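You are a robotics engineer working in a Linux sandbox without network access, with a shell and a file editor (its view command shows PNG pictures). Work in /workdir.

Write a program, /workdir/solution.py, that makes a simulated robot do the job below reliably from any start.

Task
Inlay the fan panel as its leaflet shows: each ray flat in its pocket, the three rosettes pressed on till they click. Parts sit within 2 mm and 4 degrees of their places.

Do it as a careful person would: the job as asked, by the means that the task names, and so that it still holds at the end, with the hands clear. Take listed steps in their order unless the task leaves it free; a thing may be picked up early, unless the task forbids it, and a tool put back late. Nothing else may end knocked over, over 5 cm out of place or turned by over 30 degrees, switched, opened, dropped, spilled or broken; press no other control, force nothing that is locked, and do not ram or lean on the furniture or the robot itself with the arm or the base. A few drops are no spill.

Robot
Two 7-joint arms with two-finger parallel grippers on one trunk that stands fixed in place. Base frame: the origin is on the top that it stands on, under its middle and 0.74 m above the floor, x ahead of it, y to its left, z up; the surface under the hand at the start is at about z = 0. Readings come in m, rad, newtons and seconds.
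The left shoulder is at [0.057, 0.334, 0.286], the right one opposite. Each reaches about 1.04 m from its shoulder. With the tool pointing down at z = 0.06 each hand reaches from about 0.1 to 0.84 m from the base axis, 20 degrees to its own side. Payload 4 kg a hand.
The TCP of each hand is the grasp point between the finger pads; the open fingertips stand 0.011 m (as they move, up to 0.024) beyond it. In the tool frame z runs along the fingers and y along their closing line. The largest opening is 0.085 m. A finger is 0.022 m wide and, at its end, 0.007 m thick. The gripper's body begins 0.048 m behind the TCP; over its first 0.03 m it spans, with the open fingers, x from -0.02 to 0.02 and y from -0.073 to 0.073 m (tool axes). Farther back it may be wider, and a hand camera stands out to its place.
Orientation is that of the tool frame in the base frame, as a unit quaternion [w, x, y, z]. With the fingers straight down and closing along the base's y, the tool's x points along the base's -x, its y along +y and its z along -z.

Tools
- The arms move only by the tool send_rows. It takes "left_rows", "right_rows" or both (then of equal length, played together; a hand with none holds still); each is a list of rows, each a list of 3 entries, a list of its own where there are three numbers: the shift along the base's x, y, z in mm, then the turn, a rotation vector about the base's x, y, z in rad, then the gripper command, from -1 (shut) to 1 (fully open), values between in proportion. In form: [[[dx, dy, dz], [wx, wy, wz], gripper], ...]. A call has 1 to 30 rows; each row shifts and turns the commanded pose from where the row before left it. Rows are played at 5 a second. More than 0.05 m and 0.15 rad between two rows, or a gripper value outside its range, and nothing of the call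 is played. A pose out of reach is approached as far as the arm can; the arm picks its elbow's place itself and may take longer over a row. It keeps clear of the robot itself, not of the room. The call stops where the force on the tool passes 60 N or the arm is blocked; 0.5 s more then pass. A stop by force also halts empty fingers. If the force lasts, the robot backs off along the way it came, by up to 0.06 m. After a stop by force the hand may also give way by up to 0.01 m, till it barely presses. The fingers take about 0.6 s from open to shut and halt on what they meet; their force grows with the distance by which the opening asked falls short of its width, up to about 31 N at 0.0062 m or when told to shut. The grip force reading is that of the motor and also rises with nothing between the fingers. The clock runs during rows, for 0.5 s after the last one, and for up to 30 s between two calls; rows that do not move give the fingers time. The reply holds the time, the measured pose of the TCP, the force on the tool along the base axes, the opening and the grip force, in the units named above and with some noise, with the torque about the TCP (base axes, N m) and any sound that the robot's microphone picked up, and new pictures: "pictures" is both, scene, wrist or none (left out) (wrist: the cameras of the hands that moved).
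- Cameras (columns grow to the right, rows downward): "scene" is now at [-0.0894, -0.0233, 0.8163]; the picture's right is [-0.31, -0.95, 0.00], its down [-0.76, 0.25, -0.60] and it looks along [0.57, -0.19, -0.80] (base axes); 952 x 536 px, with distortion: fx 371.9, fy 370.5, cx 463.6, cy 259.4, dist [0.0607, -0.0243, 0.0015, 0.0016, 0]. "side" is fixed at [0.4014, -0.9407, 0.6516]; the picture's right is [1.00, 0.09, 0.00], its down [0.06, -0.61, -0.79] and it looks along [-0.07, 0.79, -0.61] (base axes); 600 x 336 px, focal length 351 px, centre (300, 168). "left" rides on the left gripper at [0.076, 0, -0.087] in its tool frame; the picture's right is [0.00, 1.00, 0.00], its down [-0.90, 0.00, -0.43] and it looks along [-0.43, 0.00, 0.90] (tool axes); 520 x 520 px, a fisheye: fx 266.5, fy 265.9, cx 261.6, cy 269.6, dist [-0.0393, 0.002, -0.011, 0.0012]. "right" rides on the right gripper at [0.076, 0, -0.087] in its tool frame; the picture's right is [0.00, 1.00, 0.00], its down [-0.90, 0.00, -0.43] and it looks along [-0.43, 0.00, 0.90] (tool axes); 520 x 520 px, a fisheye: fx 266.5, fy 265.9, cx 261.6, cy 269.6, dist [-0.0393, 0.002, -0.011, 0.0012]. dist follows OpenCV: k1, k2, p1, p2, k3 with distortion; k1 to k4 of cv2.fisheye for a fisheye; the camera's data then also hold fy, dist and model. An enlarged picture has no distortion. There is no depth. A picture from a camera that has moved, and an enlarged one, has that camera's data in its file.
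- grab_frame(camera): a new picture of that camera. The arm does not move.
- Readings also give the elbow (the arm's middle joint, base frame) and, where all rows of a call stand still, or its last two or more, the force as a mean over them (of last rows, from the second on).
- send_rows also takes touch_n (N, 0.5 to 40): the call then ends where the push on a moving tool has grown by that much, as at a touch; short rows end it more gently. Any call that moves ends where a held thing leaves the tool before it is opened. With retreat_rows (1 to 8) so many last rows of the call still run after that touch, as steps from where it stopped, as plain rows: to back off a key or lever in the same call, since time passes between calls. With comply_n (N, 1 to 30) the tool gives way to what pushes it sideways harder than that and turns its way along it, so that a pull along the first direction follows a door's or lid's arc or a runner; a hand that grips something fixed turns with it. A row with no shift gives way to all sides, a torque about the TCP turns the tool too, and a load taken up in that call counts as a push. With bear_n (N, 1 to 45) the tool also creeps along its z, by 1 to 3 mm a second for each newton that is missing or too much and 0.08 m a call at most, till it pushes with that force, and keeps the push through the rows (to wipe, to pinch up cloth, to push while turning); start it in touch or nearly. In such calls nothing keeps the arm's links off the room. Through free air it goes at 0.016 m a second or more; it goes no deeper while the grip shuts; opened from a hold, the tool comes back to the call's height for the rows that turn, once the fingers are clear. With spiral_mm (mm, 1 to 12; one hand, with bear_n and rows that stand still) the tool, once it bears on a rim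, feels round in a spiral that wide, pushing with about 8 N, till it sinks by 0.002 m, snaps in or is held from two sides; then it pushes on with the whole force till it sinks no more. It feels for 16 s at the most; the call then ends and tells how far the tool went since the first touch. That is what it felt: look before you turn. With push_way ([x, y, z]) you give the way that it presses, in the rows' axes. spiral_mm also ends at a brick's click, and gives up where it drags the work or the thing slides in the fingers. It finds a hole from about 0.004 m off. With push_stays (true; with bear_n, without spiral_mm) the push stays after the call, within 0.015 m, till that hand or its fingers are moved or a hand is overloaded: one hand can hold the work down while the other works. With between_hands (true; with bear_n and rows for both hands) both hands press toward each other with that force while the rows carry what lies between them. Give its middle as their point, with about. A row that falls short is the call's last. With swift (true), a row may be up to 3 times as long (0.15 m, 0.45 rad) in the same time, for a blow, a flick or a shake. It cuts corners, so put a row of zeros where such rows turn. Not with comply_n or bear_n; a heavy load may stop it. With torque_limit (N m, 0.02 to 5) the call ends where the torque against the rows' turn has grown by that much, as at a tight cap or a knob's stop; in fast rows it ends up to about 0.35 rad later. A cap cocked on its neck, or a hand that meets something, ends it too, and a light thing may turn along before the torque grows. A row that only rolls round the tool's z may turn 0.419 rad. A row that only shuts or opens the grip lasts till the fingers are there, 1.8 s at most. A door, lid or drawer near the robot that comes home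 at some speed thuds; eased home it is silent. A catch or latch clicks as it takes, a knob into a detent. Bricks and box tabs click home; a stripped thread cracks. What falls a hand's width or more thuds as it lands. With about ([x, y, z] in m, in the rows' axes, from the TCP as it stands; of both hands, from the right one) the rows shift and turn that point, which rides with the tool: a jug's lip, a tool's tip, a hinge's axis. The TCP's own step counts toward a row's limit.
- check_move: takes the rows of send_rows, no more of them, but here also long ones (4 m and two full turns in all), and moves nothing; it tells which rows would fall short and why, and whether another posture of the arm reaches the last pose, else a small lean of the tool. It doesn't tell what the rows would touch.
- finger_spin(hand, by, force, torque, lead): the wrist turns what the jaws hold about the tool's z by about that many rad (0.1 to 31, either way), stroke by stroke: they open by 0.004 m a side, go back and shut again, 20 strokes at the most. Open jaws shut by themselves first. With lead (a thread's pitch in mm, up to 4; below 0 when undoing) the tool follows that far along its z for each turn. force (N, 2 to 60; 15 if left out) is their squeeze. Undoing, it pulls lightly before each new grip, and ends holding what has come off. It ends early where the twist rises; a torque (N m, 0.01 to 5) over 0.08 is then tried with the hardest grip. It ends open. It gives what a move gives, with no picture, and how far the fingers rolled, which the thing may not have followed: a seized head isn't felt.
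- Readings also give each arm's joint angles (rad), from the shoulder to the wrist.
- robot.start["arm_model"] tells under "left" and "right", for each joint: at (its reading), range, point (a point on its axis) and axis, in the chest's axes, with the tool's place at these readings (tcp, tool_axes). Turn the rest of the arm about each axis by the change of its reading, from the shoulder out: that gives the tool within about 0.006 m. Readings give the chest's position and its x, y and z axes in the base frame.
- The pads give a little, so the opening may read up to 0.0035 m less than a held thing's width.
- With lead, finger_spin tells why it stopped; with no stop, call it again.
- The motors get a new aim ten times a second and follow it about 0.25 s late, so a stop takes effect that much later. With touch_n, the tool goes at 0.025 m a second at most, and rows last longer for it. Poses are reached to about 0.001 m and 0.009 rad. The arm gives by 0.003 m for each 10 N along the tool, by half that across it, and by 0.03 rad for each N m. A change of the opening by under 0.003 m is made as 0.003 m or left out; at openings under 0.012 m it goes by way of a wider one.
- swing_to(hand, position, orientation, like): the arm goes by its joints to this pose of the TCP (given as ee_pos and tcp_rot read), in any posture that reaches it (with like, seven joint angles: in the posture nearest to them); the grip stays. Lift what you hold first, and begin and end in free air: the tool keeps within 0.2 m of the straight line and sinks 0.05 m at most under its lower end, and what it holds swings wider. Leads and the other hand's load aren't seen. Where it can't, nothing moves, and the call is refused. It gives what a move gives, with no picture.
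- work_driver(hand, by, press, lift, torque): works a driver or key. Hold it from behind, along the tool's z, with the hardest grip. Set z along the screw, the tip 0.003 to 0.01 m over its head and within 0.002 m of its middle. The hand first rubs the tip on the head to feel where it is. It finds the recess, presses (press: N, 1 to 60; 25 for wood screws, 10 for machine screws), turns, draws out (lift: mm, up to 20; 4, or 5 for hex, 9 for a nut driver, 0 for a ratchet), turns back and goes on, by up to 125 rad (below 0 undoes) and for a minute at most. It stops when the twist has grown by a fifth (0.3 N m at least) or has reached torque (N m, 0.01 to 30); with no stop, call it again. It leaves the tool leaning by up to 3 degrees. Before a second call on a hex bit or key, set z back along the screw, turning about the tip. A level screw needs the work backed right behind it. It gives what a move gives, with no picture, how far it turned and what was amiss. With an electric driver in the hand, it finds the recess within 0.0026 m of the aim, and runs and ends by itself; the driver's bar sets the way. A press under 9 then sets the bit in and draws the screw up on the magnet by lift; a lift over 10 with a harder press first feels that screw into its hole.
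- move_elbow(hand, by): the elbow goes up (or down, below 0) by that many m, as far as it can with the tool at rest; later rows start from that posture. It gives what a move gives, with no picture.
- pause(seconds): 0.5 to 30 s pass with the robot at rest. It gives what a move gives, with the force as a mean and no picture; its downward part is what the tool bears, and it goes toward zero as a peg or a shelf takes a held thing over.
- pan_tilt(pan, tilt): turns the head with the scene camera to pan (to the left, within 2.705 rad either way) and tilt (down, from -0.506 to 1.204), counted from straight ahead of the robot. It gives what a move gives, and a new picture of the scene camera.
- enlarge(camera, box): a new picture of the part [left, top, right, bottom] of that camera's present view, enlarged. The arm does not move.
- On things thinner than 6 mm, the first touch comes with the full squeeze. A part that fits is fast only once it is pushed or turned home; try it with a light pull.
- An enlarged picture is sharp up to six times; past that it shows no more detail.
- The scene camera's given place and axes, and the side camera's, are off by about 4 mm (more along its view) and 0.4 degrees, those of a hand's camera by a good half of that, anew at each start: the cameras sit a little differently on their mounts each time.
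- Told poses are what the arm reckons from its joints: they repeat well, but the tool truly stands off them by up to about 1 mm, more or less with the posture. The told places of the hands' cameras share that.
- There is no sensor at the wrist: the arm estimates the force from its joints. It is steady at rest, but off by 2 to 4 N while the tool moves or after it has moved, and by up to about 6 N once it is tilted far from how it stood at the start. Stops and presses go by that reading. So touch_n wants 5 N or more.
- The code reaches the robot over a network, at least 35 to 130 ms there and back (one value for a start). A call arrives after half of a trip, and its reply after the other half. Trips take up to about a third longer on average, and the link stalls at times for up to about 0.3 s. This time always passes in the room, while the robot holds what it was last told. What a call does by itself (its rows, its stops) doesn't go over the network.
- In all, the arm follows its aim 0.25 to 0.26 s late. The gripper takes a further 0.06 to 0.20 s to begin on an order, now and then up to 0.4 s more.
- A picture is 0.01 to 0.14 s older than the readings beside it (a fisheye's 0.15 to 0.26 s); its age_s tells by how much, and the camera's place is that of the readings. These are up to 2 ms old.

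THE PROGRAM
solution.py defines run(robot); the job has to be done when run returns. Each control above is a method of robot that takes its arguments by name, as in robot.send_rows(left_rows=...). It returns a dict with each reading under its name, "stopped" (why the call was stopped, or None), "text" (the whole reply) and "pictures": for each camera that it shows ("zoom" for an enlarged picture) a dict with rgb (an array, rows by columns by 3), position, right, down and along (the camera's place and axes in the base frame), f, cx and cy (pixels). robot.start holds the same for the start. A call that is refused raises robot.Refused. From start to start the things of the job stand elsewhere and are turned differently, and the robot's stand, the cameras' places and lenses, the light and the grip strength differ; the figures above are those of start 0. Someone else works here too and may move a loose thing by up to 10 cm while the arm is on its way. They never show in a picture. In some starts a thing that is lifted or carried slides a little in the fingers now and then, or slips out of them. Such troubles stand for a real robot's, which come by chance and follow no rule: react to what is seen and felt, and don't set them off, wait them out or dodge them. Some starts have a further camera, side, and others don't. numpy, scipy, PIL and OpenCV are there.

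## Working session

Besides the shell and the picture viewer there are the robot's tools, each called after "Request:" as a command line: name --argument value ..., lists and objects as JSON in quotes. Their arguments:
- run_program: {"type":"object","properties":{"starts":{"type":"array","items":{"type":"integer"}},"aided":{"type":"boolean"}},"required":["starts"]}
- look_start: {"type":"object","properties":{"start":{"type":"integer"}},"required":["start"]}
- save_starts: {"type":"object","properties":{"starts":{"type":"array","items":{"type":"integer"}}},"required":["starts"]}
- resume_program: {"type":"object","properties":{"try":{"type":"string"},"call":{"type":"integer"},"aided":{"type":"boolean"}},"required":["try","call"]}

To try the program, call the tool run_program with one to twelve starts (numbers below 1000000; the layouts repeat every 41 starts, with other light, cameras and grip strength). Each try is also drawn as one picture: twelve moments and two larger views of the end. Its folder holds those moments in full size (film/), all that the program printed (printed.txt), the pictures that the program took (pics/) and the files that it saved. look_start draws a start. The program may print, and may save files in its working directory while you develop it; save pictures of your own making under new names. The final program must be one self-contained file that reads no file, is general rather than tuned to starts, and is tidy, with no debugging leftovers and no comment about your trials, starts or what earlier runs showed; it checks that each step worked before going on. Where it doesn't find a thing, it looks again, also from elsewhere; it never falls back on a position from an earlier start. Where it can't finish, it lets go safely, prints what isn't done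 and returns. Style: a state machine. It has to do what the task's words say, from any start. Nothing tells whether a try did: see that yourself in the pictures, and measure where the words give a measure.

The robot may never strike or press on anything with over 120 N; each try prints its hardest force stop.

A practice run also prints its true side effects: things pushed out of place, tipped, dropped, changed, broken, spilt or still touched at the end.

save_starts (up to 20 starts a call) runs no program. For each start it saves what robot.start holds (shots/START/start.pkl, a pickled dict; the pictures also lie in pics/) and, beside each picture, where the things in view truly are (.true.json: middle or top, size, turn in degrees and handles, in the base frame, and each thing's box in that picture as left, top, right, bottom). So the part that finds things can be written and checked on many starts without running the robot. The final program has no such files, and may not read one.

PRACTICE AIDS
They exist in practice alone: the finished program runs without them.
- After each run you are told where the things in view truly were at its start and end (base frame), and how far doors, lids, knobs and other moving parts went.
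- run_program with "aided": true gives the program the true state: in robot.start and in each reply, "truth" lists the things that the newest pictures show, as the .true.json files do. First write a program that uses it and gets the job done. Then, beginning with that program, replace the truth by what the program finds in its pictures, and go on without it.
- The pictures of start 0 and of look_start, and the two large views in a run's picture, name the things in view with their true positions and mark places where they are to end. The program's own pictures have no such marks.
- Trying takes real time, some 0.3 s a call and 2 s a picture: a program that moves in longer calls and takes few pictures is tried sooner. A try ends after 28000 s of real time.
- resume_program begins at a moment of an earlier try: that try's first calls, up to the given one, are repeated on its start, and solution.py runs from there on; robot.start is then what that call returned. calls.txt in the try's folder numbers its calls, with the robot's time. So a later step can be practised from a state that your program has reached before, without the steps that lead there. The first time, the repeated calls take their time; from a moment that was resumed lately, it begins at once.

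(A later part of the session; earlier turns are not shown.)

```bash
cd /workdir && sed -n 1,420p main.py
```

```text
"""Inlay the fan panel: nine rays into their pockets, then three rosettes onto their pegs.

Everything is found with the hand cameras, by fitting the known shapes to the edges in a picture.
A held part and the panel are measured from the same camera place, so that the errors of arm and
camera cancel where it counts. Lengths are in mm, angles in rad, poses are 4 x 4 matrices.
"""
from contextlib import suppress
from dataclasses import dataclass
from functools import partial
from itertools import product

import cv2
import numpy as np
from numpy.linalg import inv, norm
from scipy.optimize import least_squares, linear_sum_assignment
from scipy.spatial.transform import Rotation


# ------------------------------------------------------------------ geometry

def frame(shift=(0, 0, 0), turn=(0, 0, 0)):
    pose = np.eye(4)
    pose[:3, :3] = Rotation.from_rotvec(turn).as_matrix()
    pose[:3, 3] = shift
    return pose


def level(x=0, y=0, z=0, yaw=0):
    return frame((x, y, z), (0, 0, yaw))


def raised(pose, by):
    return level(z=by) @ pose


def put(pose, points):
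    return np.asarray(points, float) @ pose[:3, :3].T + pose[:3, 3]


def turn_of(pose):
    return Rotation.from_matrix(pose[:3, :3]).as_rotvec()


def yaw_of(pose):
    return np.arctan2(pose[1, 0], pose[0, 0])


def tilt_of(pose):
    return np.arccos(np.clip(pose[2, 2], -1, 1))


def toppled(pose):
    return tilt_of(pose) > np.radians(35)


def wrap(angle, period=2 * np.pi):
    return (angle + period / 2) % period - period / 2


def gap(a, b):
    """Distance and angle between two poses."""
    between = inv(a) @ b
    return norm(between[:3, 3]), norm(turn_of(between))


def blend(a, b, share):
    """The pose that lies this share of the way from a to b."""
    between = inv(a) @ b
    return a @ frame(share * between[:3, 3], share * turn_of(between))


def circle(x, y, radius, count=32):
    angles = np.arange(count) * 2 * np.pi / count
    return np.c_[x + radius * np.cos(angles), y + radius * np.sin(angles)]


def mirrored(half):
    """Anticlockwise outline from its lower half, given from the left end to the right end."""
    half = np.array(half, float)
    return np.vstack([half, half[-2:0:-1] * (1, -1)])


def inset(outline, by):
    side = np.roll(outline, -1, 0) - outline
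    after = side[:, ::-1] * (-1, 1) / norm(side, axis=1, keepdims=True)
    before = np.roll(after, 1, 0)
    return outline + by * (after + before) / (1 + (after * before).sum(1, keepdims=True))


def layers(*rings):
    """Corners of a convex solid from its (outline, height) rings."""
    return np.vstack([np.c_[outline, np.full(len(outline), z)] for outline, z in rings])


def block(xs, ys, zs):
    return np.array([(x, y, z) for x in np.linspace(*xs, 3) for y in np.linspace(*ys, 3) for z in zs])


def along_sides(corners, counts):
    """Points and directions along a closed line, so many on each of its sides."""
    sides = np.roll(corners, -1, 0) - corners
    index = np.repeat(np.arange(len(corners)), counts)
    share = (np.arange(len(index)) - (np.cumsum(counts) - counts)[index] + 0.5) / counts[index]
    return corners[index] + share[:, None] * sides[index], sides[index]


ANY, DARKER_INSIDE, NEW_MATERIAL = range(3)     # what marks an edge in a picture
EDGE = np.dtype([("point", float, 3), ("direction", float, 3), ("kind", int), ("wall", float), ("weight", float),
                 ("hue", float, 2)])


def edge_samples(points, directions, kind, wall=0.0, weight=1.0, hue=np.nan):
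    """Points on an edge; wall is the height of a face that rises from it to a second edge, hue that of its body."""
    samples = np.zeros(len(points), EDGE)
    for name, value in zip(EDGE.names, (points, directions, kind, wall, weight, hue)):
        samples[name] = value
    return samples


# ------------------------------------------------------------------ the kit

DOWN = np.diag([-1.0, 1.0, -1.0, 1.0])      # the tool pointing down, at no yaw
FINGERTIP = np.array([(-11, 0, 24), (11, 0, 24)], float)      # its corners when shut, in the tool's frame
LEANS = (0, 5, -5, 10, -10, 15, -15, 20, -20, 26, -26, 32, 38, 44)      # degrees; the camera rises with them
PINCH_SLACK = np.radians(25)                # by this much the fingers themselves turn a rim that they pinch
LAY_ROLL = np.radians(48)                   # a pinched part that leans so far falls onto its underside
PART_HEIGHT = 23.0
BOARD_TOP, POCKET_FLOOR, PANEL_TOP, HUB_TOP, PEG_HEIGHT = 9.0, 20.0, 27.0, 32.0, 10.0


def tips_at(tool, x, z):
    """The tool, shifted till its shut fingertips stand over (x, 0) and reach down to z."""
    tips = put(tool, FINGERTIP)
    return frame((x - tips[:, 0].mean(), -tips[:, 1].mean(), z - tips[:, 2].min())) @ tool


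@dataclass(eq=False)
class Shape:
    """A part in its own frame, whose origin is the middle of its underside."""
    name: str
    outline: np.ndarray
    body: list              # convex solids
    wall: float             # the height of the body's upright side
    handle: np.ndarray      # the ridge or boss that the fingers take
    width: float            # of the handle where it is taken
    shoulder: float         # the height down to which the fingertips may go
    entry: float            # how far over its home it first meets the panel
    petals: int             # 1 for a ray
    topple: float           # its tilt where it lies on handle and rim

    @property
    def half_width(self):
        return self.outline[:, 1].max()

    def edges(self, view, pose):
        """Samples of the silhouettes of body and handle."""
        solids = self.body + [self.handle]
        covered = view.cover([put(pose, solid) for solid in solids])
        from_top = put(inv(pose), view.pose[:3, 3])[2] > 0
        hue = view.median(view.hues, self.face(pose))
        found = []
        for solid in solids:
            pixels = view.pixels(put(pose, solid))
            hull = cv2.convexHull(pixels.astype(np.float32), returnPoints=False)[:, 0]
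            lengths = norm(np.roll(pixels[hull], -1, 0) - pixels[hull], axis=1)
            points, directions = along_sides(solid[hull], np.ceil(lengths / 5).astype(int).clip(0, 150))
            at, outward = view.across(pose, points, directions)
            outer = view.pick(covered, at + 2.5 * outward) == 0
            samples = edge_samples(points, directions, np.where(outer, NEW_MATERIAL, ANY),
                                   (self.wall - points[:, 2]).clip(0), np.where(outer, 1.0, 0.4), hue)
            found.append(samples[points[:, 2] > self.shoulder + 4 if solid is self.handle and from_top else outer])
        return np.concatenate(found)

    def solids(self, pose):
        return [put(pose, solid) for solid in self.body + [self.handle]]

    def face(self, pose):
        """Spots all over the part's face."""
        return put(pose, layers(*[(self.outline * share, 10) for share in (0.2, 0.35, 0.5, 0.65, 0.8)]))

    def lowest(self, pose):
        return np.vstack(self.solids(pose))[:, 2].min()

    def resting(self, pose):
        """The ways in which the part may rest about this pose: upright first, then toppled to each side."""
        middle = (0, 0, PART_HEIGHT / 3)
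        axes = circle(0, 0, self.topple, 2 if self.petals == 1 else 8)
        for x, y in [(0, 0), *axes]:
            turned = level(yaw=yaw_of(pose)) @ frame(turn=(x, y, 0))
            shift = put(pose, middle) - put(turned, middle)
            yield level(*shift[:2], self.lowest(pose) - self.lowest(turned)) @ turned

    def apart(self, pose, other):
        """The most by which the outline at one pose stands beside that at another, seen from above."""
        rim = layers((self.outline, 0))
        return norm((put(pose, rim) - put(other, rim))[:, :2], axis=1).max()

    def grips(self):
        """(lean in degrees, pose of the tool in the part's frame) for each way to take the handle.

        The fingers stand in line with a rosette's petals: set askew, they would turn it as they press.
        """
        for heading, lean in product(np.linspace(0, 2 * np.pi, max(self.petals, 2), endpoint=False), LEANS):
            tool = level(yaw=heading) @ frame(turn=(0, np.radians(lean), 0)) @ DOWN
            along = 0 if self.petals > 1 else np.clip(18 + 50 * tool[0, 2], 18, 36)
            yield lean, tips_at(tool, along, self.shoulder)


def ray_shape():
    outline = mirrored([(-62.5, 0), (-57.95, -5.36), (36.35, -21.97), (54.6, -17.1), (62.5, 0)])
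    plate = layers((inset(outline, 1.2), 0), (outline, 2), (outline, 10), (inset(outline, 1.6), 12))
    ridge = layers(*[(circle(x, 0, radius - less, 12), z) for x, radius in ((-21.5, 5.5), (38.2, 10.5))
                     for z, less in ((12, 0), (20.3, 0), (22, 0.4), (PART_HEIGHT, 3))])
    return Shape("ray", outline, [plate], 10, ridge, width=20, shoulder=12.5, entry=PANEL_TOP - POCKET_FLOOR,
                 petals=1, topple=np.radians(136))


def rosette_shape(name, petals, radii, boss, topple):
    angles = np.linspace(-1, 1, 9) * np.pi / petals
    radii = np.r_[radii[:0:-1], radii]
    rims = [np.c_[radii * np.cos(angles + turn), radii * np.sin(angles + turn)]
            for turn in np.arange(petals) * 2 * np.pi / petals]
    wedges = [np.vstack([rim, np.roll(rim[[0, -1]], 1, 0) * -0.2]) for rim in rims]
    knob = layers(*[(circle(0, 0, boss * share), z)
                    for z, share in ((4.5, 1), (17.6, 1), (21, 0.72), (PART_HEIGHT, 0.35))])
    return Shape(name, np.vstack(rims), [layers((wedge, 0), (wedge, 4.5)) for wedge in wedges], 4.5, knob,
                 width=2 * boss, shoulder=9.0, entry=PEG_HEIGHT, petals=petals, topple=np.radians(topple))


RAY = ray_shape()
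LARGE = rosette_shape("large rosette", 12, [47.1, 46.7, 45.5, 43.6, 41.5], boss=15.0, topple=155)
SMALL = rosette_shape("small rosette", 8, [21.15, 20.95, 20.4, 19.6, 18.6], boss=9.6, topple=128)

# The panel's frame has its origin on the table under the hub; the fan opens toward +y.
POCKET_ANGLES = np.radians(np.arange(10, 180, 20))
POCKET = mirrored([(36.44, 0), (41.38, -5.84), (136.11, -22.51), (154.61, -17.49), (162.8, 0)])
PANEL_OUTLINE = np.vstack([circle(0, 0, 176, 120)[:61], [(-184, 0), (-184, -52), (184, -52), (184, 0)]])
PANEL_MIDDLE = (0, 60, PANEL_TOP)


def rim_samples(corners, kind):
    lengths = norm(np.roll(corners, -1, 0) - corners, axis=1)
    return edge_samples(*along_sides(corners, np.ceil(lengths / 3).astype(int)), kind)


POCKET_RIMS = [rim_samples(put(level(yaw=angle), layers((POCKET, PANEL_TOP))), DARKER_INSIDE)
               for angle in POCKET_ANGLES]
HUB_RIM = rim_samples(layers((circle(0, 0, 30, 48), HUB_TOP)), ANY)
PANEL_RIM = rim_samples(layers((PANEL_OUTLINE, PANEL_TOP)), NEW_MATERIAL)


def panel_edges(view, pose, inlaid=()):
    """Samples of the rims of hub and pockets and of the panel's silhouette, where no inlaid part hides them."""
    rim = PANEL_RIM.copy()
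    facing = np.cross(rim["direction"], put(inv(pose), view.pose[:3, 3]) - rim["point"])[:, 2] < 0
    rim["point"][facing, 2], rim["wall"][facing] = 0, PANEL_TOP
    samples = np.concatenate(POCKET_RIMS + [HUB_RIM, rim])
    hidden = view.cover([solid for place in inlaid for solid in place.shape.solids(pose @ place.pose)], margin=2)
    return samples[view.pick(hidden, view.pixels(put(pose, samples["point"]))) == 0]


@dataclass(eq=False)
class Place:
    """Where a part belongs, in the panel's frame."""
    name: str
    step: int               # in the leaflet
    shape: Shape
    wood: str
    pose: np.ndarray
    filled: bool = False
    attempts: int = 0

    def poses(self, panel):
        """The poses of the part at home, one for each petal that may point along the panel."""
        petals = self.shape.petals
        return [panel @ self.pose @ level(yaw=2 * np.pi * k / petals) for k in range(petals)]

    def miss(self, panel, pose):
        """How far a part at this pose is from home: sideways, upward, and its angle."""
        home = min(self.poses(panel), key=lambda home: gap(home, pose)[1])
        off = inv(home) @ pose
        return norm(off[:2, 3]), off[2, 3], norm(turn_of(off))


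def leaflet_places():
    woods = "walnut lime cherry lime walnut lime cherry lime walnut".split()
    steps = {"walnut": 2, "cherry": 3, "lime": 4}
    places = [Place(f"{wood} ray in pocket {k + 1}", steps[wood], RAY, wood,
                    level(yaw=angle) @ level(99.7, 0, POCKET_FLOOR))
              for k, (wood, angle) in enumerate(zip(woods, POCKET_ANGLES))]
    places.append(Place("large rosette", 5, LARGE, "cherry", level(0, 0, HUB_TOP)))
    places += [Place(f"{side} small rosette", 6, SMALL, "walnut", level(x, -27, PANEL_TOP))
               for side, x in (("right", 158), ("left", -158))]
    return places


@dataclass(eq=False)
class Part:
    shape: Shape
    wood: str
    pose: np.ndarray
    support: float = 0.0    # the share of its outline that the picture bore out
    missed: bool = False    # whether the fingers failed to take its handle

    def pinches(self, bed):
        """For a toppled part: (lean, tool at its raised rim, tool that lays it on the bed) for each way."""
        rim = put(self.pose, layers((self.shape.outline, self.shape.wall / 2)))
        top = rim[rim[:, 2].argmax()]
        at_top = level(*top, np.arctan2(-self.pose[0, 2], self.pose[1, 2]))     # the handle faces its +y
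        along = -put(inv(at_top), self.pose[:3, 3])[0]
        overhang = tilt_of(self.pose) - np.pi / 2
        roll = overhang - np.clip(overhang, -PINCH_SLACK, PINCH_SLACK)
        across, height = self.shape.half_width * np.array([1 - 2 * np.sin(LAY_ROLL), 2 * np.cos(LAY_ROLL)])
        for heading, lean, end in product((0, np.pi), (0, 10, -10, 20), (0, np.pi)):
            tool = level(yaw=heading) @ frame(turn=(0, np.radians(lean), 0)) @ DOWN @ level(z=-12)
            yield (lean, at_top @ frame(turn=(-roll, 0, 0)) @ tool,
                   bed @ level(yaw=end) @ frame((along, across, height), (LAY_ROLL, 0, 0)) @ tool)


# ------------------------------------------------------------------ seeing

# Tones (log green, log red/green, log green/blue), counted from that of the oak panel.
TONES = {"walnut": (-0.7, 0.04, -0.28), "cherry": (-0.35, 0.25, -0.03), "lime": (0.24, -0.12, -0.22),
         "oak": (-0.1, 0.0, 0.0), "shaded oak": (-0.7, 0.05, 0.08), "table": (-0.2, -0.41, -0.28),
         "board": (-0.05, -0.28, -0.5), "paper": (0.5, -0.17, -0.36), "grey": (-1.0, -0.19, -0.39),
         "yellow": (0.1, 0.0, 0.7)}
TONE_SPREAD = (0.35, 0.06, 0.1)
WOODS = ("walnut", "cherry", "lime")
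OPPONENT = np.array([[0.3, 0.5, 0.2], [1.2, -1.2, 0], [0.5, 0.5, -1.0]], np.float32)
NUDGES = [frame(nudge[:3], nudge[3:]) for nudge in 1e-4 * np.eye(6)]
CELL = 3.0                                  # mm for each cell of a view from above


def tones(rgb):
    logs = np.log(np.asarray(rgb, np.float32) + 4)
    return np.stack([logs[..., 1], logs[..., 0] - logs[..., 1], logs[..., 1] - logs[..., 2]], -1)


def unlikeness(seen, material):
    return (((seen - TONES[material]) / TONE_SPREAD) ** 2).sum(-1)


def likeness(rgb, oak):
    """For each material, how likely it is that the colours show it."""
    seen = tones(rgb) - oak
    misfit = np.array([unlikeness(seen, material) for material in TONES])
    weights = np.exp((misfit.min(0) - misfit) / 2)
    return dict(zip(TONES, (weights / weights.sum(0)).astype(np.float32)))


def camera_pose(picture):
    axes = np.array([picture["right"], picture["down"], picture["along"]], float).T
    return frame(1000 * np.array(picture["position"]), Rotation.from_matrix(axes).as_rotvec())


def project(lens, points):
    """Pixels of points that are given in the camera's frame."""
    flat = points[..., :2] / np.maximum(points[..., 2:], 1.0)
    if lens.get("model") == "fisheye":
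        radius = np.maximum(norm(flat, axis=-1, keepdims=True), 1e-9)
        angle = np.arctan(radius).clip(0, 1.25)
        flat = flat / radius * angle * np.polyval([*lens["dist"][::-1], 1], angle ** 2)
    return flat * (lens["f"], lens.get("fy", lens["f"])) + (lens["cx"], lens["cy"])


def gripper_solids(tool, opening):
    """Blocks that hold the fingers and their links at this opening."""
    half = opening / 2
    tip = 24 - 52.5 * (1 - np.sqrt(1 - ((half - 4.8) / 57.15) ** 2))
    blocks = [block((-12, 12), (half - 1, half + 8), (tip - 40, tip + 1)),
              block((-9, 9), (half, half + 15), (tip - 40, tip - 3)),
              block((-15, 15), (half - 1, half + 22), (tip - 52, tip - 32)),
              block((-21, 21), (half / 2 + 5, half / 2 + 28), (-75, tip - 47)),
              block((-21, 21), (half / 2 + 28, half / 2 + 52), (-75, tip - 47)),
              block((-30, 38), (0, 45), (-90, -66))]
    blocks += [corners * (1, -1, 1) for corners in blocks]
    return [put(tool, corners) for corners in blocks]


class View:
    """A picture of a hand camera, with what is known to stand in the way masked out."""

    def __init__(self, picture, hand):
        self.lens = picture
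        self.rgb = np.ascontiguousarray(picture["rgb"])
        self.told = camera_pose(picture)
        self.pose = self.told @ hand.camera_error
        self.inverse = inv(self.pose)
        self.colours = cv2.GaussianBlur(self.rgb.astype(np.float32) @ OPPONENT.T, (0, 0), 0.8)
        self.hues = cv2.GaussianBlur(np.ascontiguousarray(tones(self.rgb)[..., 1:]), (0, 0), 1.1)
        height, width = self.rgb.shape[:2]
        self.clear = np.zeros((height, width), np.uint8)
        self.clear[4:-4, 4:-4] = 1
        if picture.get("model") == "fisheye":
            rows, columns = np.ogrid[:height, :width]
            self.clear[np.hypot(columns - picture["cx"], rows - picture["cy"]) > 0.93 * picture["f"]] = 0
        self.hide(gripper_solids(hand.pose, hand.opening))

    def pixels(self, points):
        return project(self.lens, put(self.inverse, points))

    def pick(self, image, pixels):
        """The image's values at these pixels; 0 outside of it."""
        height, width = image.shape[:2]
        columns, rows = np.rint(pixels).astype(int).T
        inside = (columns >= 0) & (columns < width) & (rows >= 0) & (rows < height)
        return image[rows.clip(0, height - 1), columns.clip(0, width - 1)] * inside

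    def median(self, image, points):
        """The image's median over those of the points that are in sight; NaN if they are too few."""
        pixels = self.pixels(points)
        columns, rows = np.rint(pixels[self.pick(self.clear, pixels) > 0]).astype(int).T
        return np.median(image[rows, columns], 0) if len(rows) >= 5 else np.full(image.shape[2], np.nan)

    def cover(self, solids, margin=0):
        """A mask of the convex solids, grown by so many pixels."""
        mask = np.zeros_like(self.clear)
        for solid in solids:
            hull = cv2.convexHull(np.rint(self.pixels(solid).clip(-4000, 4000) * 4).astype(np.int32))
            cv2.fillConvexPoly(mask, hull, 1, shift=2)
```

```bash
cd /workdir && sed -n 420,860p main.py
```

```text
            cv2.fillConvexPoly(mask, hull, 1, shift=2)
        return cv2.dilate(mask, np.ones((2 * margin + 1,) * 2, np.uint8))

    def hide(self, solids):
        self.clear[self.cover(solids, margin=3) > 0] = 0

    def across(self, pose, points, directions):
        """Where points of a line appear, and the line's normal there."""
        at = self.pixels(put(pose, points))
        step = directions / norm(directions, axis=1, keepdims=True) * 0.05
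        tangent = self.pixels(put(pose, points + step)) - at
        return at, tangent[:, ::-1] * (1, -1) / (norm(tangent, axis=1, keepdims=True) + 1e-12)

    @staticmethod
    def profiles(image, at, normal, offsets):
        """The image's values along each normal, at each of the offsets."""
        tangent = normal[:, ::-1] * (-1, 1)
        grid = (at[:, None, None] + offsets[:, None, None] * normal[:, None, None]
                + np.arange(-2, 3)[:, None] * tangent[:, None, None]).reshape(len(at), -1, 2)
        return cv2.remap(image, grid.astype(np.float32), None, cv2.INTER_CUBIC,
                         borderMode=cv2.BORDER_REPLICATE).reshape(len(at), len(offsets), 5, -1).mean(2)

    def slopes(self, image, at, normal, offsets):
        """The image's change along each normal, at each of the offsets."""
        profile = self.profiles(image, at, normal, np.r_[offsets[0] - 0.5, offsets, offsets[-1] + 0.5])
        return profile[:, 2:] - profile[:, :-2]

    def seek(self, pose, samples, reach):
        """The samples in sight, how each shifts with the pose, and the offset and strength of its edge."""
        at, normal = self.across(pose, samples["point"], samples["direction"])
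        seen = self.pick(self.clear, at) > 0
        samples, at, normal = samples[seen], at[seen], normal[seen]
        if len(samples) < 25:
            return None
        offsets = np.arange(-reach - 0.5, reach + 0.51, 0.5)
        kind = samples["kind"][:, None]
        slope = self.slopes(self.colours, at, normal, offsets)
        size = np.where(kind == DARKER_INSIDE, (-slope[..., 0]).clip(0), norm(slope, axis=2))
        wall_top = self.pixels(put(pose, samples["point"] + samples["wall"][:, None] * (0, 0, 1)))
        hue, second = (norm(self.slopes(self.hues, line, normal, offsets), axis=2) for line in (at, wall_top))
        within = self.profiles(self.hues, at, normal, offsets - 2.5)
        no_wall = ((at - wall_top) * normal).sum(1, keepdims=True) < 2
        foreign = np.nan_to_num(norm(within - samples["hue"][:, None], axis=2) * no_wall / 0.1) ** 4
        parting = (hue + np.minimum(second, 2 * hue)) / (1 + foreign)
        merit = np.where(kind == NEW_MATERIAL, np.sqrt(size) * parting, size)
        before, peak, after = size[:, :-2], size[:, 1:-1], size[:, 2:]
        merit = merit[:, 1:-1] * (peak > before) * (peak >= after) * np.exp(-0.5 * (offsets[1:-1] / reach) ** 2)
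        best = np.arange(len(at)), merit.argmax(1)
        fine = 0.25 * (before - after)[best] / np.minimum((before - 2 * peak + after)[best], -1e-6)
        real = (merit[best] > 0) & ((kind[:, 0] != NEW_MATERIAL) | (hue[:, 1:-1][best] > 0.012))
        shifts = [((self.pixels(put(pose @ nudge, samples["point"])) - at) * normal).sum(1) / 1e-4 for nudge in NUDGES]
        return samples, np.stack(shifts, 1), offsets[1:-1][best[1]] + fine.clip(-0.5, 0.5), peak[best] * real

    def from_above(self, z):
        """The picture laid on the level z: colours, where they count, and each cell's place."""
        span = np.arange(-1.05, 1.05, CELL / (self.pose[2, 3] - z)) * (self.pose[2, 3] - z)
        xs, ys = np.meshgrid(span + self.pose[0, 3], span + self.pose[1, 3])
        places = np.stack([xs, ys, np.full_like(xs, z)], -1)
        grid = self.pixels(places).astype(np.float32)
        rgb = cv2.remap(cv2.GaussianBlur(self.rgb, (0, 0), 0.7), grid, None, cv2.INTER_LINEAR)
        return rgb, cv2.remap(self.clear, grid, None, cv2.INTER_NEAREST).astype(np.float32), places


def fit(views, edges, start, spread, reaches):
    """Move a pose till its edges lie on the pictures', held to the start by the spread of each axis.

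    Gives the pose and the share of the visible outline that has an edge under it, in the worst view.
    """
    pose, support = start, 0.0
    prior = np.diag(1 / np.square(spread, dtype=float))
    for reach in reaches:
        found = [view.seek(pose, edges(view, pose), reach) for view in views]
        if None in found:
            return start, 0.0
        samples, slopes, offset, strength = map(np.concatenate, zip(*found))
        drift = inv(start) @ pose
        pull = prior @ np.r_[drift[:3, 3], turn_of(drift)]
        step = np.zeros(6)
        for scale in np.maximum(reach * np.array([1, 0.5, 0.3, 0.2, 0.2]), 0.4):
            weight = samples["weight"] * (strength / 8).clip(0, 1) / (1 + ((offset - slopes @ step) / scale) ** 2)
            weighted = slopes.T * weight / max(1.0, scale) ** 2
            step = np.linalg.solve(weighted @ slopes + prior, weighted @ offset - pull)
        pose = pose @ frame(step[:3], step[3:])
        support = min(np.average((np.abs(offset - slopes @ step) < 0.9 * len(views)) & (strength > 2.5),
                                 weights=samples["weight"] ** 3) for samples, slopes, offset, strength in found)
    return pose, support


def best_of(fits):
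    return max(fits, key=lambda fitted: fitted[1])


def either_way_up(fitter, shape, guess, spread):
    """The fit of a loose part; unless it plainly lies level, each way to rest is tried, and a tilt has to pay."""
    def merit(fitted):
        pose, support = fitted
        if toppled(pose) and (tilt_of(pose) > np.radians(160) or shape.lowest(pose) < -5):
            return -1.0
        return support - np.clip(0.6 * tilt_of(pose) - 0.02, 0, 0.1)

    upright, *tumbled = shape.resting(guess)
    fits = [fitter(upright, np.multiply(spread, (1, 1, 1, 0.01, 0.01, 1)))]
    if fits[0][1] < 0.85 or toppled(guess):
        fits += [fitter(start, spread) for start in [guess] + [upright] * int(toppled(guess)) + tumbled]
    pose, support = max(fits, key=merit)
    return pose, support - 0.1 * toppled(pose)


def matches(mask, valid, outline, angles, cell, border):
    """For each cell, how well the outline set there encloses the mask, and at which of the angles."""
    half = int((norm(outline, axis=1).max() + border) / cell) + 2
    evidence = ((mask - 0.3) * valid).astype(np.float32)
    best, turned = np.full(mask.shape, -1, np.float32), np.zeros(mask.shape)
    for angle in angles:
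        corners = put(level(yaw=angle), layers((outline, 0)))[:, :2] / cell + half
        inside = cv2.fillPoly(np.zeros((2 * half + 1,) * 2, np.uint8), [np.rint(corners * 8).astype(np.int32)],
                              1, shift=3)
        distance = cv2.distanceTransform(1 - inside, cv2.DIST_L2, 3) * cell
        around = (distance > 0) & (distance <= border)
        score = cv2.filter2D(evidence, -1, inside / inside.sum() - around / around.sum(),
                             borderType=cv2.BORDER_CONSTANT)
        turned[score > best] = angle
        best = np.maximum(best, score)
    return best, turned


def fit_panel(view, guess, inlaid=(), spread=(10, 10, 0.1, 0.001, 0.001, 0.1), reaches=(6, 4, 2, 2)):
    """The panel's pose near the guess, and its support."""
    return fit([view], partial(panel_edges, inlaid=inlaid), guess, spread, reaches)


def fan_fits(view, guess, inlaid, *options):
    """Fits of the panel from starts that are whole pockets apart, the best first."""
    return sorted((fit_panel(view, guess @ level(yaw=np.radians(20 * pockets)), inlaid, *options)
                   for pockets in range(-4, 5)), key=lambda fitted: -fitted[1])


def find_panel(view, inlaid):
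    """The panel's pose wherever it lies in the view; None unless that tells one pocket from the next."""
    rgb, valid, places = (image[::2, ::2] for image in view.from_above(PANEL_TOP))
    warmth = tones(rgb)[..., 1:].sum(-1)
    wooden = np.clip((warmth - np.percentile(warmth[valid > 0], 15) - 0.2) / 0.15, 0, 1)
    score, turned = matches(wooden, valid, PANEL_OUTLINE - PANEL_MIDDLE[:2], np.radians(np.arange(0, 360, 4)),
                            2 * CELL, 16)
    cell = np.unravel_index(score.argmax(), score.shape)
    guess = level(*places[cell], turned[cell]) @ frame(np.negative(PANEL_MIDDLE))
    spread = (20, 20, 5, 0.01, 0.01, 0.1)
    near, _ = fit_panel(view, guess, inlaid, spread, (10, 8, 6, 4))
    (pose, support), *others = fan_fits(view, near, inlaid, spread)
    rival = max((rival for other, rival in others if gap(pose, other)[1] > 0.1), default=0.0)
    return pose if support > max(rival + 0.06, 0.75) else None


def find_leaflet(views, oak):
    """The middle of the leaflet's foot, a wide edge with paper behind it and none before, or None."""
    kernel = np.zeros((int(LEAFLET_WIDTH / CELL) | 1, 25), np.float32)
    kernel[:, 14:] = 1 / kernel[:, 14:].size
    for view in views:
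        rgb, valid, places = view.from_above(0)
        paper = likeness(rgb, oak)["paper"] * valid
        behind, before = (cv2.filter2D(paper, -1, side, borderType=cv2.BORDER_CONSTANT)
                          for side in (kernel, kernel[:, ::-1].copy()))
        score = behind - before
        cell = np.unravel_index((score - places[..., 0] / 1000).argmax(), score.shape)
        if score[cell] > 0.42:
            return places[cell]
    return None


def wood_at(view, shape, pose, oak):
    """The wood that the view shows on a part at this pose, or None."""
    seen = tones(view.median(view.rgb, shape.face(pose))) - oak
    misfit, wood = min((unlikeness(seen, wood), wood) for wood in WOODS)
    return wood if misfit < 12 else None


def amiss(view, place, panel, oak):
    """Whether the view plainly shows the bare panel at a place, or a wood that does not belong there."""
    seen = tones(view.median(view.rgb, place.shape.face(panel @ place.pose))) - oak
    return any(unlikeness(seen, other) + 4 < unlikeness(seen, place.wood) for other in (*WOODS, "oak", "shaded oak"))


def outside(outline, pose, point):
    """How far a point lies outside of an outline at this pose; below 0 within it."""
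    x, y, _ = put(inv(pose), point)
    return -cv2.pointPolygonTest(outline.astype(np.float32), (x, y), True)


def find_parts(view, kinds, oak, panel, inlaid):
    """The loose parts of these (shape, wood) kinds that a wide view shows."""
    rgb, valid, places = view.from_above(BOARD_TOP + 11)
    masks, parts = likeness(rgb, oak), []
    for shape, wood in kinds:
        angles = np.arange(0, 2 * np.pi, np.radians(6)) if shape is RAY else np.arange(4) * np.pi / 2 / shape.petals
        alike = [solid for place in inlaid if place.wood == wood for solid in place.shape.solids(panel @ place.pose)]
        taken = view.pick(view.cover(alike), view.pixels(places).reshape(-1, 2)).reshape(valid.shape)
        score, turned = matches(masks[wood], valid * (1 - taken), shape.outline, angles, CELL, 10)
        for _ in range(8):
            cell = np.unravel_index(score.argmax(), score.shape)
            if score[cell] < 0.4:
                break
            middle, eye = places[cell], view.pose[:3, 3]
            ground = PANEL_TOP if outside(PANEL_OUTLINE, panel, middle) < 0 else BOARD_TOP
            middle = middle + (eye - middle) * (ground - BOARD_TOP) / (eye[2] - middle[2])
            pose, support = either_way_up(partial(fit, [view], shape.edges, reaches=(6, 4, 3, 2, 2)), shape,
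                                          level(*middle[:2], ground, turned[cell]), (10, 10, 4, 0.15, 0.1, 0.2))
            if support > 0.7 and wood_at(view, shape, pose, oak) == wood:
                parts.append(Part(shape, wood, pose, support))
            score[norm(places - places[cell], axis=-1) < 28] = -1
    return parts


def fit_part(views, shape, guess, spread):
    """Pose and support of a part near the guess in close views; other tilts are tried if need be."""
    scale = views[0].lens["f"] / put(views[0].inverse, guess[:3, 3])[2]
    reaches = [*np.rint(np.clip(scale * np.array([5, 3.5, 2, 1.2]), 3, 36)), 3, 2, 2]
    best = best_of(fit(views, shape.edges, guess, spread, reaches[first:]) for first in (3, 0))
    for turn in np.kron(np.diag(np.minimum(spread[3:], (0.35, 0.15, 0.15))), [[1], [-1]]):
        if best[1] > 0.85:
            break
        start = guess @ frame((0, 0, 8), turn) @ level(z=-8)
        best = best_of([best, fit(views, shape.edges, start, spread, reaches)])
    return best


# ------------------------------------------------------------------ moving

WRIST = (0, 0, -310)                        # the wrist's centre in the tool's frame
WRIST_RANGE = (252, 718)                    # its distances from the shoulder that the elbow allows
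LANE_X = 330.0                              # out of the shoulders' dead zones, short of the leaflet
LEAFLET_WIDTH, LEAFLET_HEIGHT, LEAFLET_DEPTH, LEAFLET_SLOPE = 420.0, 265.0, 195.0, 0.6
COLUMNS = np.array([(15, 0, 58, 130), (60, 330, 52, 330), (60, -330, 52, 330)])     # x, y, radius, height
HAND_BALLS = np.array([(0, 0, 5, 22), (0, 35, -45, 30), (0, -35, -45, 30), (76, 0, -90, 28),
                       (-58, 0, -100, 28), (45, 0, -155, 50), (0, 0, -150, 48), (0, 0, -230, 48),
                       (0, 0, -310, 58)], float)


def wrists_apart(a, b):
    return norm(put(a, WRIST) - put(b, WRIST))


def clearance(tools, leaflet, load=None):
    """The least room between a hand at these poses, with its load, and the leaflet, wall and robot."""
    balls = HAND_BALLS if load is None else np.vstack([HAND_BALLS, np.c_[load, np.full(len(load), 5)]])
    x, y, z = np.concatenate([put(tool, balls[:, :3]) for tool in tools]).T
    rooms = [np.maximum(np.hypot(x - cx, y - cy) - radius, z - height) for cx, cy, radius, height in COLUMNS]
    if leaflet is not None:
        face = (leaflet[0] + LEAFLET_SLOPE * z - x) / np.hypot(1, LEAFLET_SLOPE)
        rooms.append(np.max([face, np.abs(y - leaflet[1]) - LEAFLET_WIDTH / 2, z - LEAFLET_HEIGHT], 0))
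        rooms.append(leaflet[0] + LEAFLET_DEPTH - x)
    return (np.min(rooms, 0) - np.tile(balls[:, 3], len(tools))).min()


class Hand:
    """One arm with its gripper and camera."""

    def __init__(self, robot, name):
        self.robot, self.name = robot, name
        self.side = 1 if name == "left" else -1
        self.shoulder = np.array([60.0, 330.0 * self.side, 286.0])
        self.camera_error = np.eye(4)
        self.oak = None
        self.parked = False
        self.clicked = False
        self.shunned = []                   # poses that did not serve for the present part
        self.grip = 1.0
        self.read(robot.start)
        self.aim = self.pose                # where the rows sent so far lead; the arm scatters about it
        self.lens = robot.start["pictures"].get(name) or robot.grab_frame(camera=name)["pictures"][name]
        self.mount = inv(self.pose) @ camera_pose(self.lens)
        self.first_view = View(self.lens, self)

    def read(self, reply):
        self.reply = reply
        self.clicked |= "snap" in str(reply.get("heard")) or "click" in str(reply.get("heard"))
        w, x, y, z = reply[f"{self.name}_tcp_rot"]
        self.pose = frame(1000 * np.array(reply[f"{self.name}_ee_pos"]), Rotation.from_quat((x, y, z, w)).as_rotvec())
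        self.opening = 1000 * reply[f"{self.name}_grip_width"]
        self.push = reply[f"{self.name}_wrist_force"][2]
        joints, bearing = reply[f"{self.name}_joint angles"], self.bearing(self.pose)
        rough = bearing + self.side * (np.pi - joints[6])
        self.yaw = rough + wrap(self.split(self.pose)[1] - rough)
        self.twisted = abs(joints[0] + self.side * bearing) > 1.2

    @staticmethod
    def split(pose):
        """A tool pose as its lean from straight down (a rotation vector) and its yaw."""
        axis = np.cross((0, 0, -1), pose[:3, 2])
        lean = axis / max(norm(axis), 1e-12) * np.arccos(np.clip(-pose[2, 2], -1, 1))
        return lean, yaw_of(frame(turn=-lean) @ pose @ DOWN)

    def bearing(self, pose):
        """The direction from the shoulder to the wrist, seen from above."""
        x, y, _ = put(pose, WRIST) - self.shoulder
        return np.arctan2(y, x)

    def winding(self, pose):
        """The yaw by which to reach a pose, and how far that winds the wrist from mid-range."""
        middle = self.bearing(pose) + np.pi * self.side
        wound = wrap(self.split(pose)[1] - middle)
        return middle + wound, abs(wound)

    def reaches(self, pose):
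        return WRIST_RANGE[0] < norm(put(pose, WRIST) - self.shoulder) < WRIST_RANGE[1]

    def path(self, start, yaw, goals, step, swing=0.13):
        """Poses from the start through the goals, no more than step and swing apart, and the last yaw."""
        poses = []
        for goal in goals:
            (lean, _), (goal_lean, goal_yaw) = self.split(start), self.split(goal)
            shift, turn = goal[:3, 3] - start[:3, 3], wrap(goal_yaw - yaw)
            if abs(turn) > 0.35 or norm(shift[:2]) > 100:
                turn = self.winding(goal)[0] - yaw
            count = int(max(norm(shift) / step, (abs(turn) + norm(goal_lean - lean)) / swing)) + 1
            poses += [frame(start[:3, 3] + share * shift, lean + share * (goal_lean - lean))
                      @ level(yaw=yaw + share * turn) @ DOWN for share in np.arange(1, count + 1) / count]
            start, yaw = goal, yaw + turn
        return poses, yaw

    def route(self, start, yaw, goal, leaflet, load=None):
        """Goals that lead to a pose: straight, or by way of the free lane where that has more room."""
        def in_lane(pose):
            return level(x=LANE_X - pose[0, 3]) @ pose

        def merit(goals):
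            poses = self.path(start, yaw, goals, 30, 0.25)[0]
            return min(clearance(poses, leaflet, load), 20) - 10 * sum(not self.reaches(pose) for pose in poses)

        return max(([goal], [in_lane(start), goal], [in_lane(goal), goal], [in_lane(start), in_lane(goal), goal]),
                   key=lambda goals: merit(goals) - len(goals))

    def rows(self, poses):
        return [[(after[:3, 3] - before[:3, 3]).tolist(), turn_of(after @ inv(before)).tolist(), self.grip]
                for before, after in zip([self.aim] + poses, poses)]

    def can_follow(self, goals):
        rows = self.rows(self.path(self.aim, self.yaw, goals, 400, 0.8)[0])
        try:
            return "fall short" not in self.robot.check_move(**{f"{self.name}_rows": rows})["text"]
        except self.robot.Refused:
            return False

    def send(self, poses, **options):
        """Play one row to each pose; tells whether all were played to their end."""
        self.parked = False
        self.read(self.robot.send_rows(**{f"{self.name}_rows": self.rows(poses)}, **options))
        played = self.reply["stopped"] is None and "out of reach" not in self.reply["text"]
        self.aim = blend(poses[-1], self.pose, 0.35) if played and "bear_n" not in options else self.pose
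        return played

    def move(self, *goals, step=35, **options):
        """Go through the goals and come to rest; tells whether the hand arrived."""
        poses = self.path(self.aim, self.yaw, goals, step)[0] + [goals[-1]]
        legs = np.array_split(poses, len(poses) // 28 + 1)
        return all(self.send(list(leg), **options) for leg in legs) and gap(self.pose, goals[-1])[0] < 6

    def feel(self, goal, force, near=0.0):
        """Go toward the goal till something is touched; tells whether the hand came so near to it.

        The force reading is rough, so a touch farther off counts only if it is felt again on the same spot.
        """
        for _ in range(4):
            before = self.pose
            self.move(goal, step=4, touch_n=force)
            if gap(self.pose, goal)[0] < near or gap(self.pose, before)[0] < 1:
                break
        return gap(self.pose, goal)[0] < near

    def swing(self, pose):
        """Go to a pose by the joints, into the plain posture with the elbow up and a little outward."""
        x, y, z, w = Rotation.from_matrix(pose[:3, :3]).as_quat()
        bearing, yaw = self.bearing(pose), self.winding(pose)[0]
        like = [-self.side * bearing - 0.4, 0.4, -0.5, 1.5, 0, 1.3, np.pi - self.side * (yaw - bearing)]
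        self.read(self.robot.swing_to(hand=self.name, position=(pose[:3, 3] / 1000).tolist(),
                                      orientation=[w, x, y, z], like=like))
        self.aim = self.pose

    def open_to(self, opening):
        self.grip = float(np.clip(opening / 42.5 - 1, -1, 1))
        self.send([self.aim] * 3)

    def bear(self, force, **options):
        """Push down with this force, and keep pushing."""
        self.send([self.aim] * 5, bear_n=force, push_way=[0, 0, -1], **options)

    def ease(self):
        """Take back the push till the hand barely presses."""
        depth = self.pose[2, 3]
        for _ in range(5):
            if self.push < 3 or self.pose[2, 3] > depth + 0.7:
                break
            self.send([raised(self.aim, 0.28 * self.push)] * 3)
            self.aim = self.pose

    def wide_view(self):
        return View(self.robot.grab_frame(camera=self.name)["pictures"][self.name], self)

    def close_view(self, shape, pose, margin):
        """An enlarged view of a part at this pose."""
        rim = shape.outline * (1 + margin / norm(shape.outline, axis=1, keepdims=True))
        points = put(pose, layers((rim, 0), (rim * 0.8, PART_HEIGHT)))
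        pixels = project(self.lens, put(inv(self.pose @ self.mount @ self.camera_error), points))
        size = np.array(self.lens["rgb"].shape[1::-1])
        low = np.clip(pixels.min(0), 0, size - 60)
        high = np.clip(pixels.max(0), low + 50, size - 1)
        reply = self.robot.enlarge(camera=self.name, box=[int(value) for value in (*low, *high)])
        return View(reply["pictures"]["zoom"], self)


def calibrate(sightings):
    """The camera's error on its mount, and the panel's pose, from (told camera pose, panel in camera) pairs.

    The third value is the largest disagreement that is left between the sightings.
    """
    marks = layers((circle(0, 60, 110, 6), PANEL_TOP))
    first = sightings[0][0] @ sightings[0][1]

    def unpack(values):
        return frame(values[:3], values[3:6]), level(*values[6:8], 0, values[8])

    def misfit(values):
        error, panel = unpack(values)
        return np.concatenate([(put(told @ error @ seen, marks) - put(panel, marks)).ravel()
                               for told, seen in sightings] + [values[:6] * (0.6, 0.6, 0.3, 350, 350, 350)])

    solved = least_squares(misfit, np.r_[np.zeros(6), first[:2, 3], yaw_of(first)], x_scale="jac")
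    return *unpack(solved.x), np.abs(solved.fun[:-6]).max()


# ------------------------------------------------------------------ the job

HOVER = 45.0                                # over a grip, for looking
CARRY_Z = 62.0                              # a carried part's underside clears all that is inlaid
LOOK_Z, PARK_Z, SEARCH_Z = 240.0, 260.0, 300.0
MOST_RETRIES, MOST_ATTEMPTS, MOST_STEPS, MOST_COST = 3, 18, 1200, 100.0
LYING = (15, 15, 6, 0.3, 0.2, 0.3)          # how far a fit may move a part that lies loose
HELD = (6, 6, 4, 0.15, 0.15, 0.15)          # a rosette between the fingers
HELD_RAY = (6, 6, 4, 0.002, 0.004, 0.15)    # a ray, whose flat sides keep it from rolling
SLIPPED_RAY = (6, 6, 4, 0.002, 0.15, 0.15)  # and one that has pitched in the fingers
```

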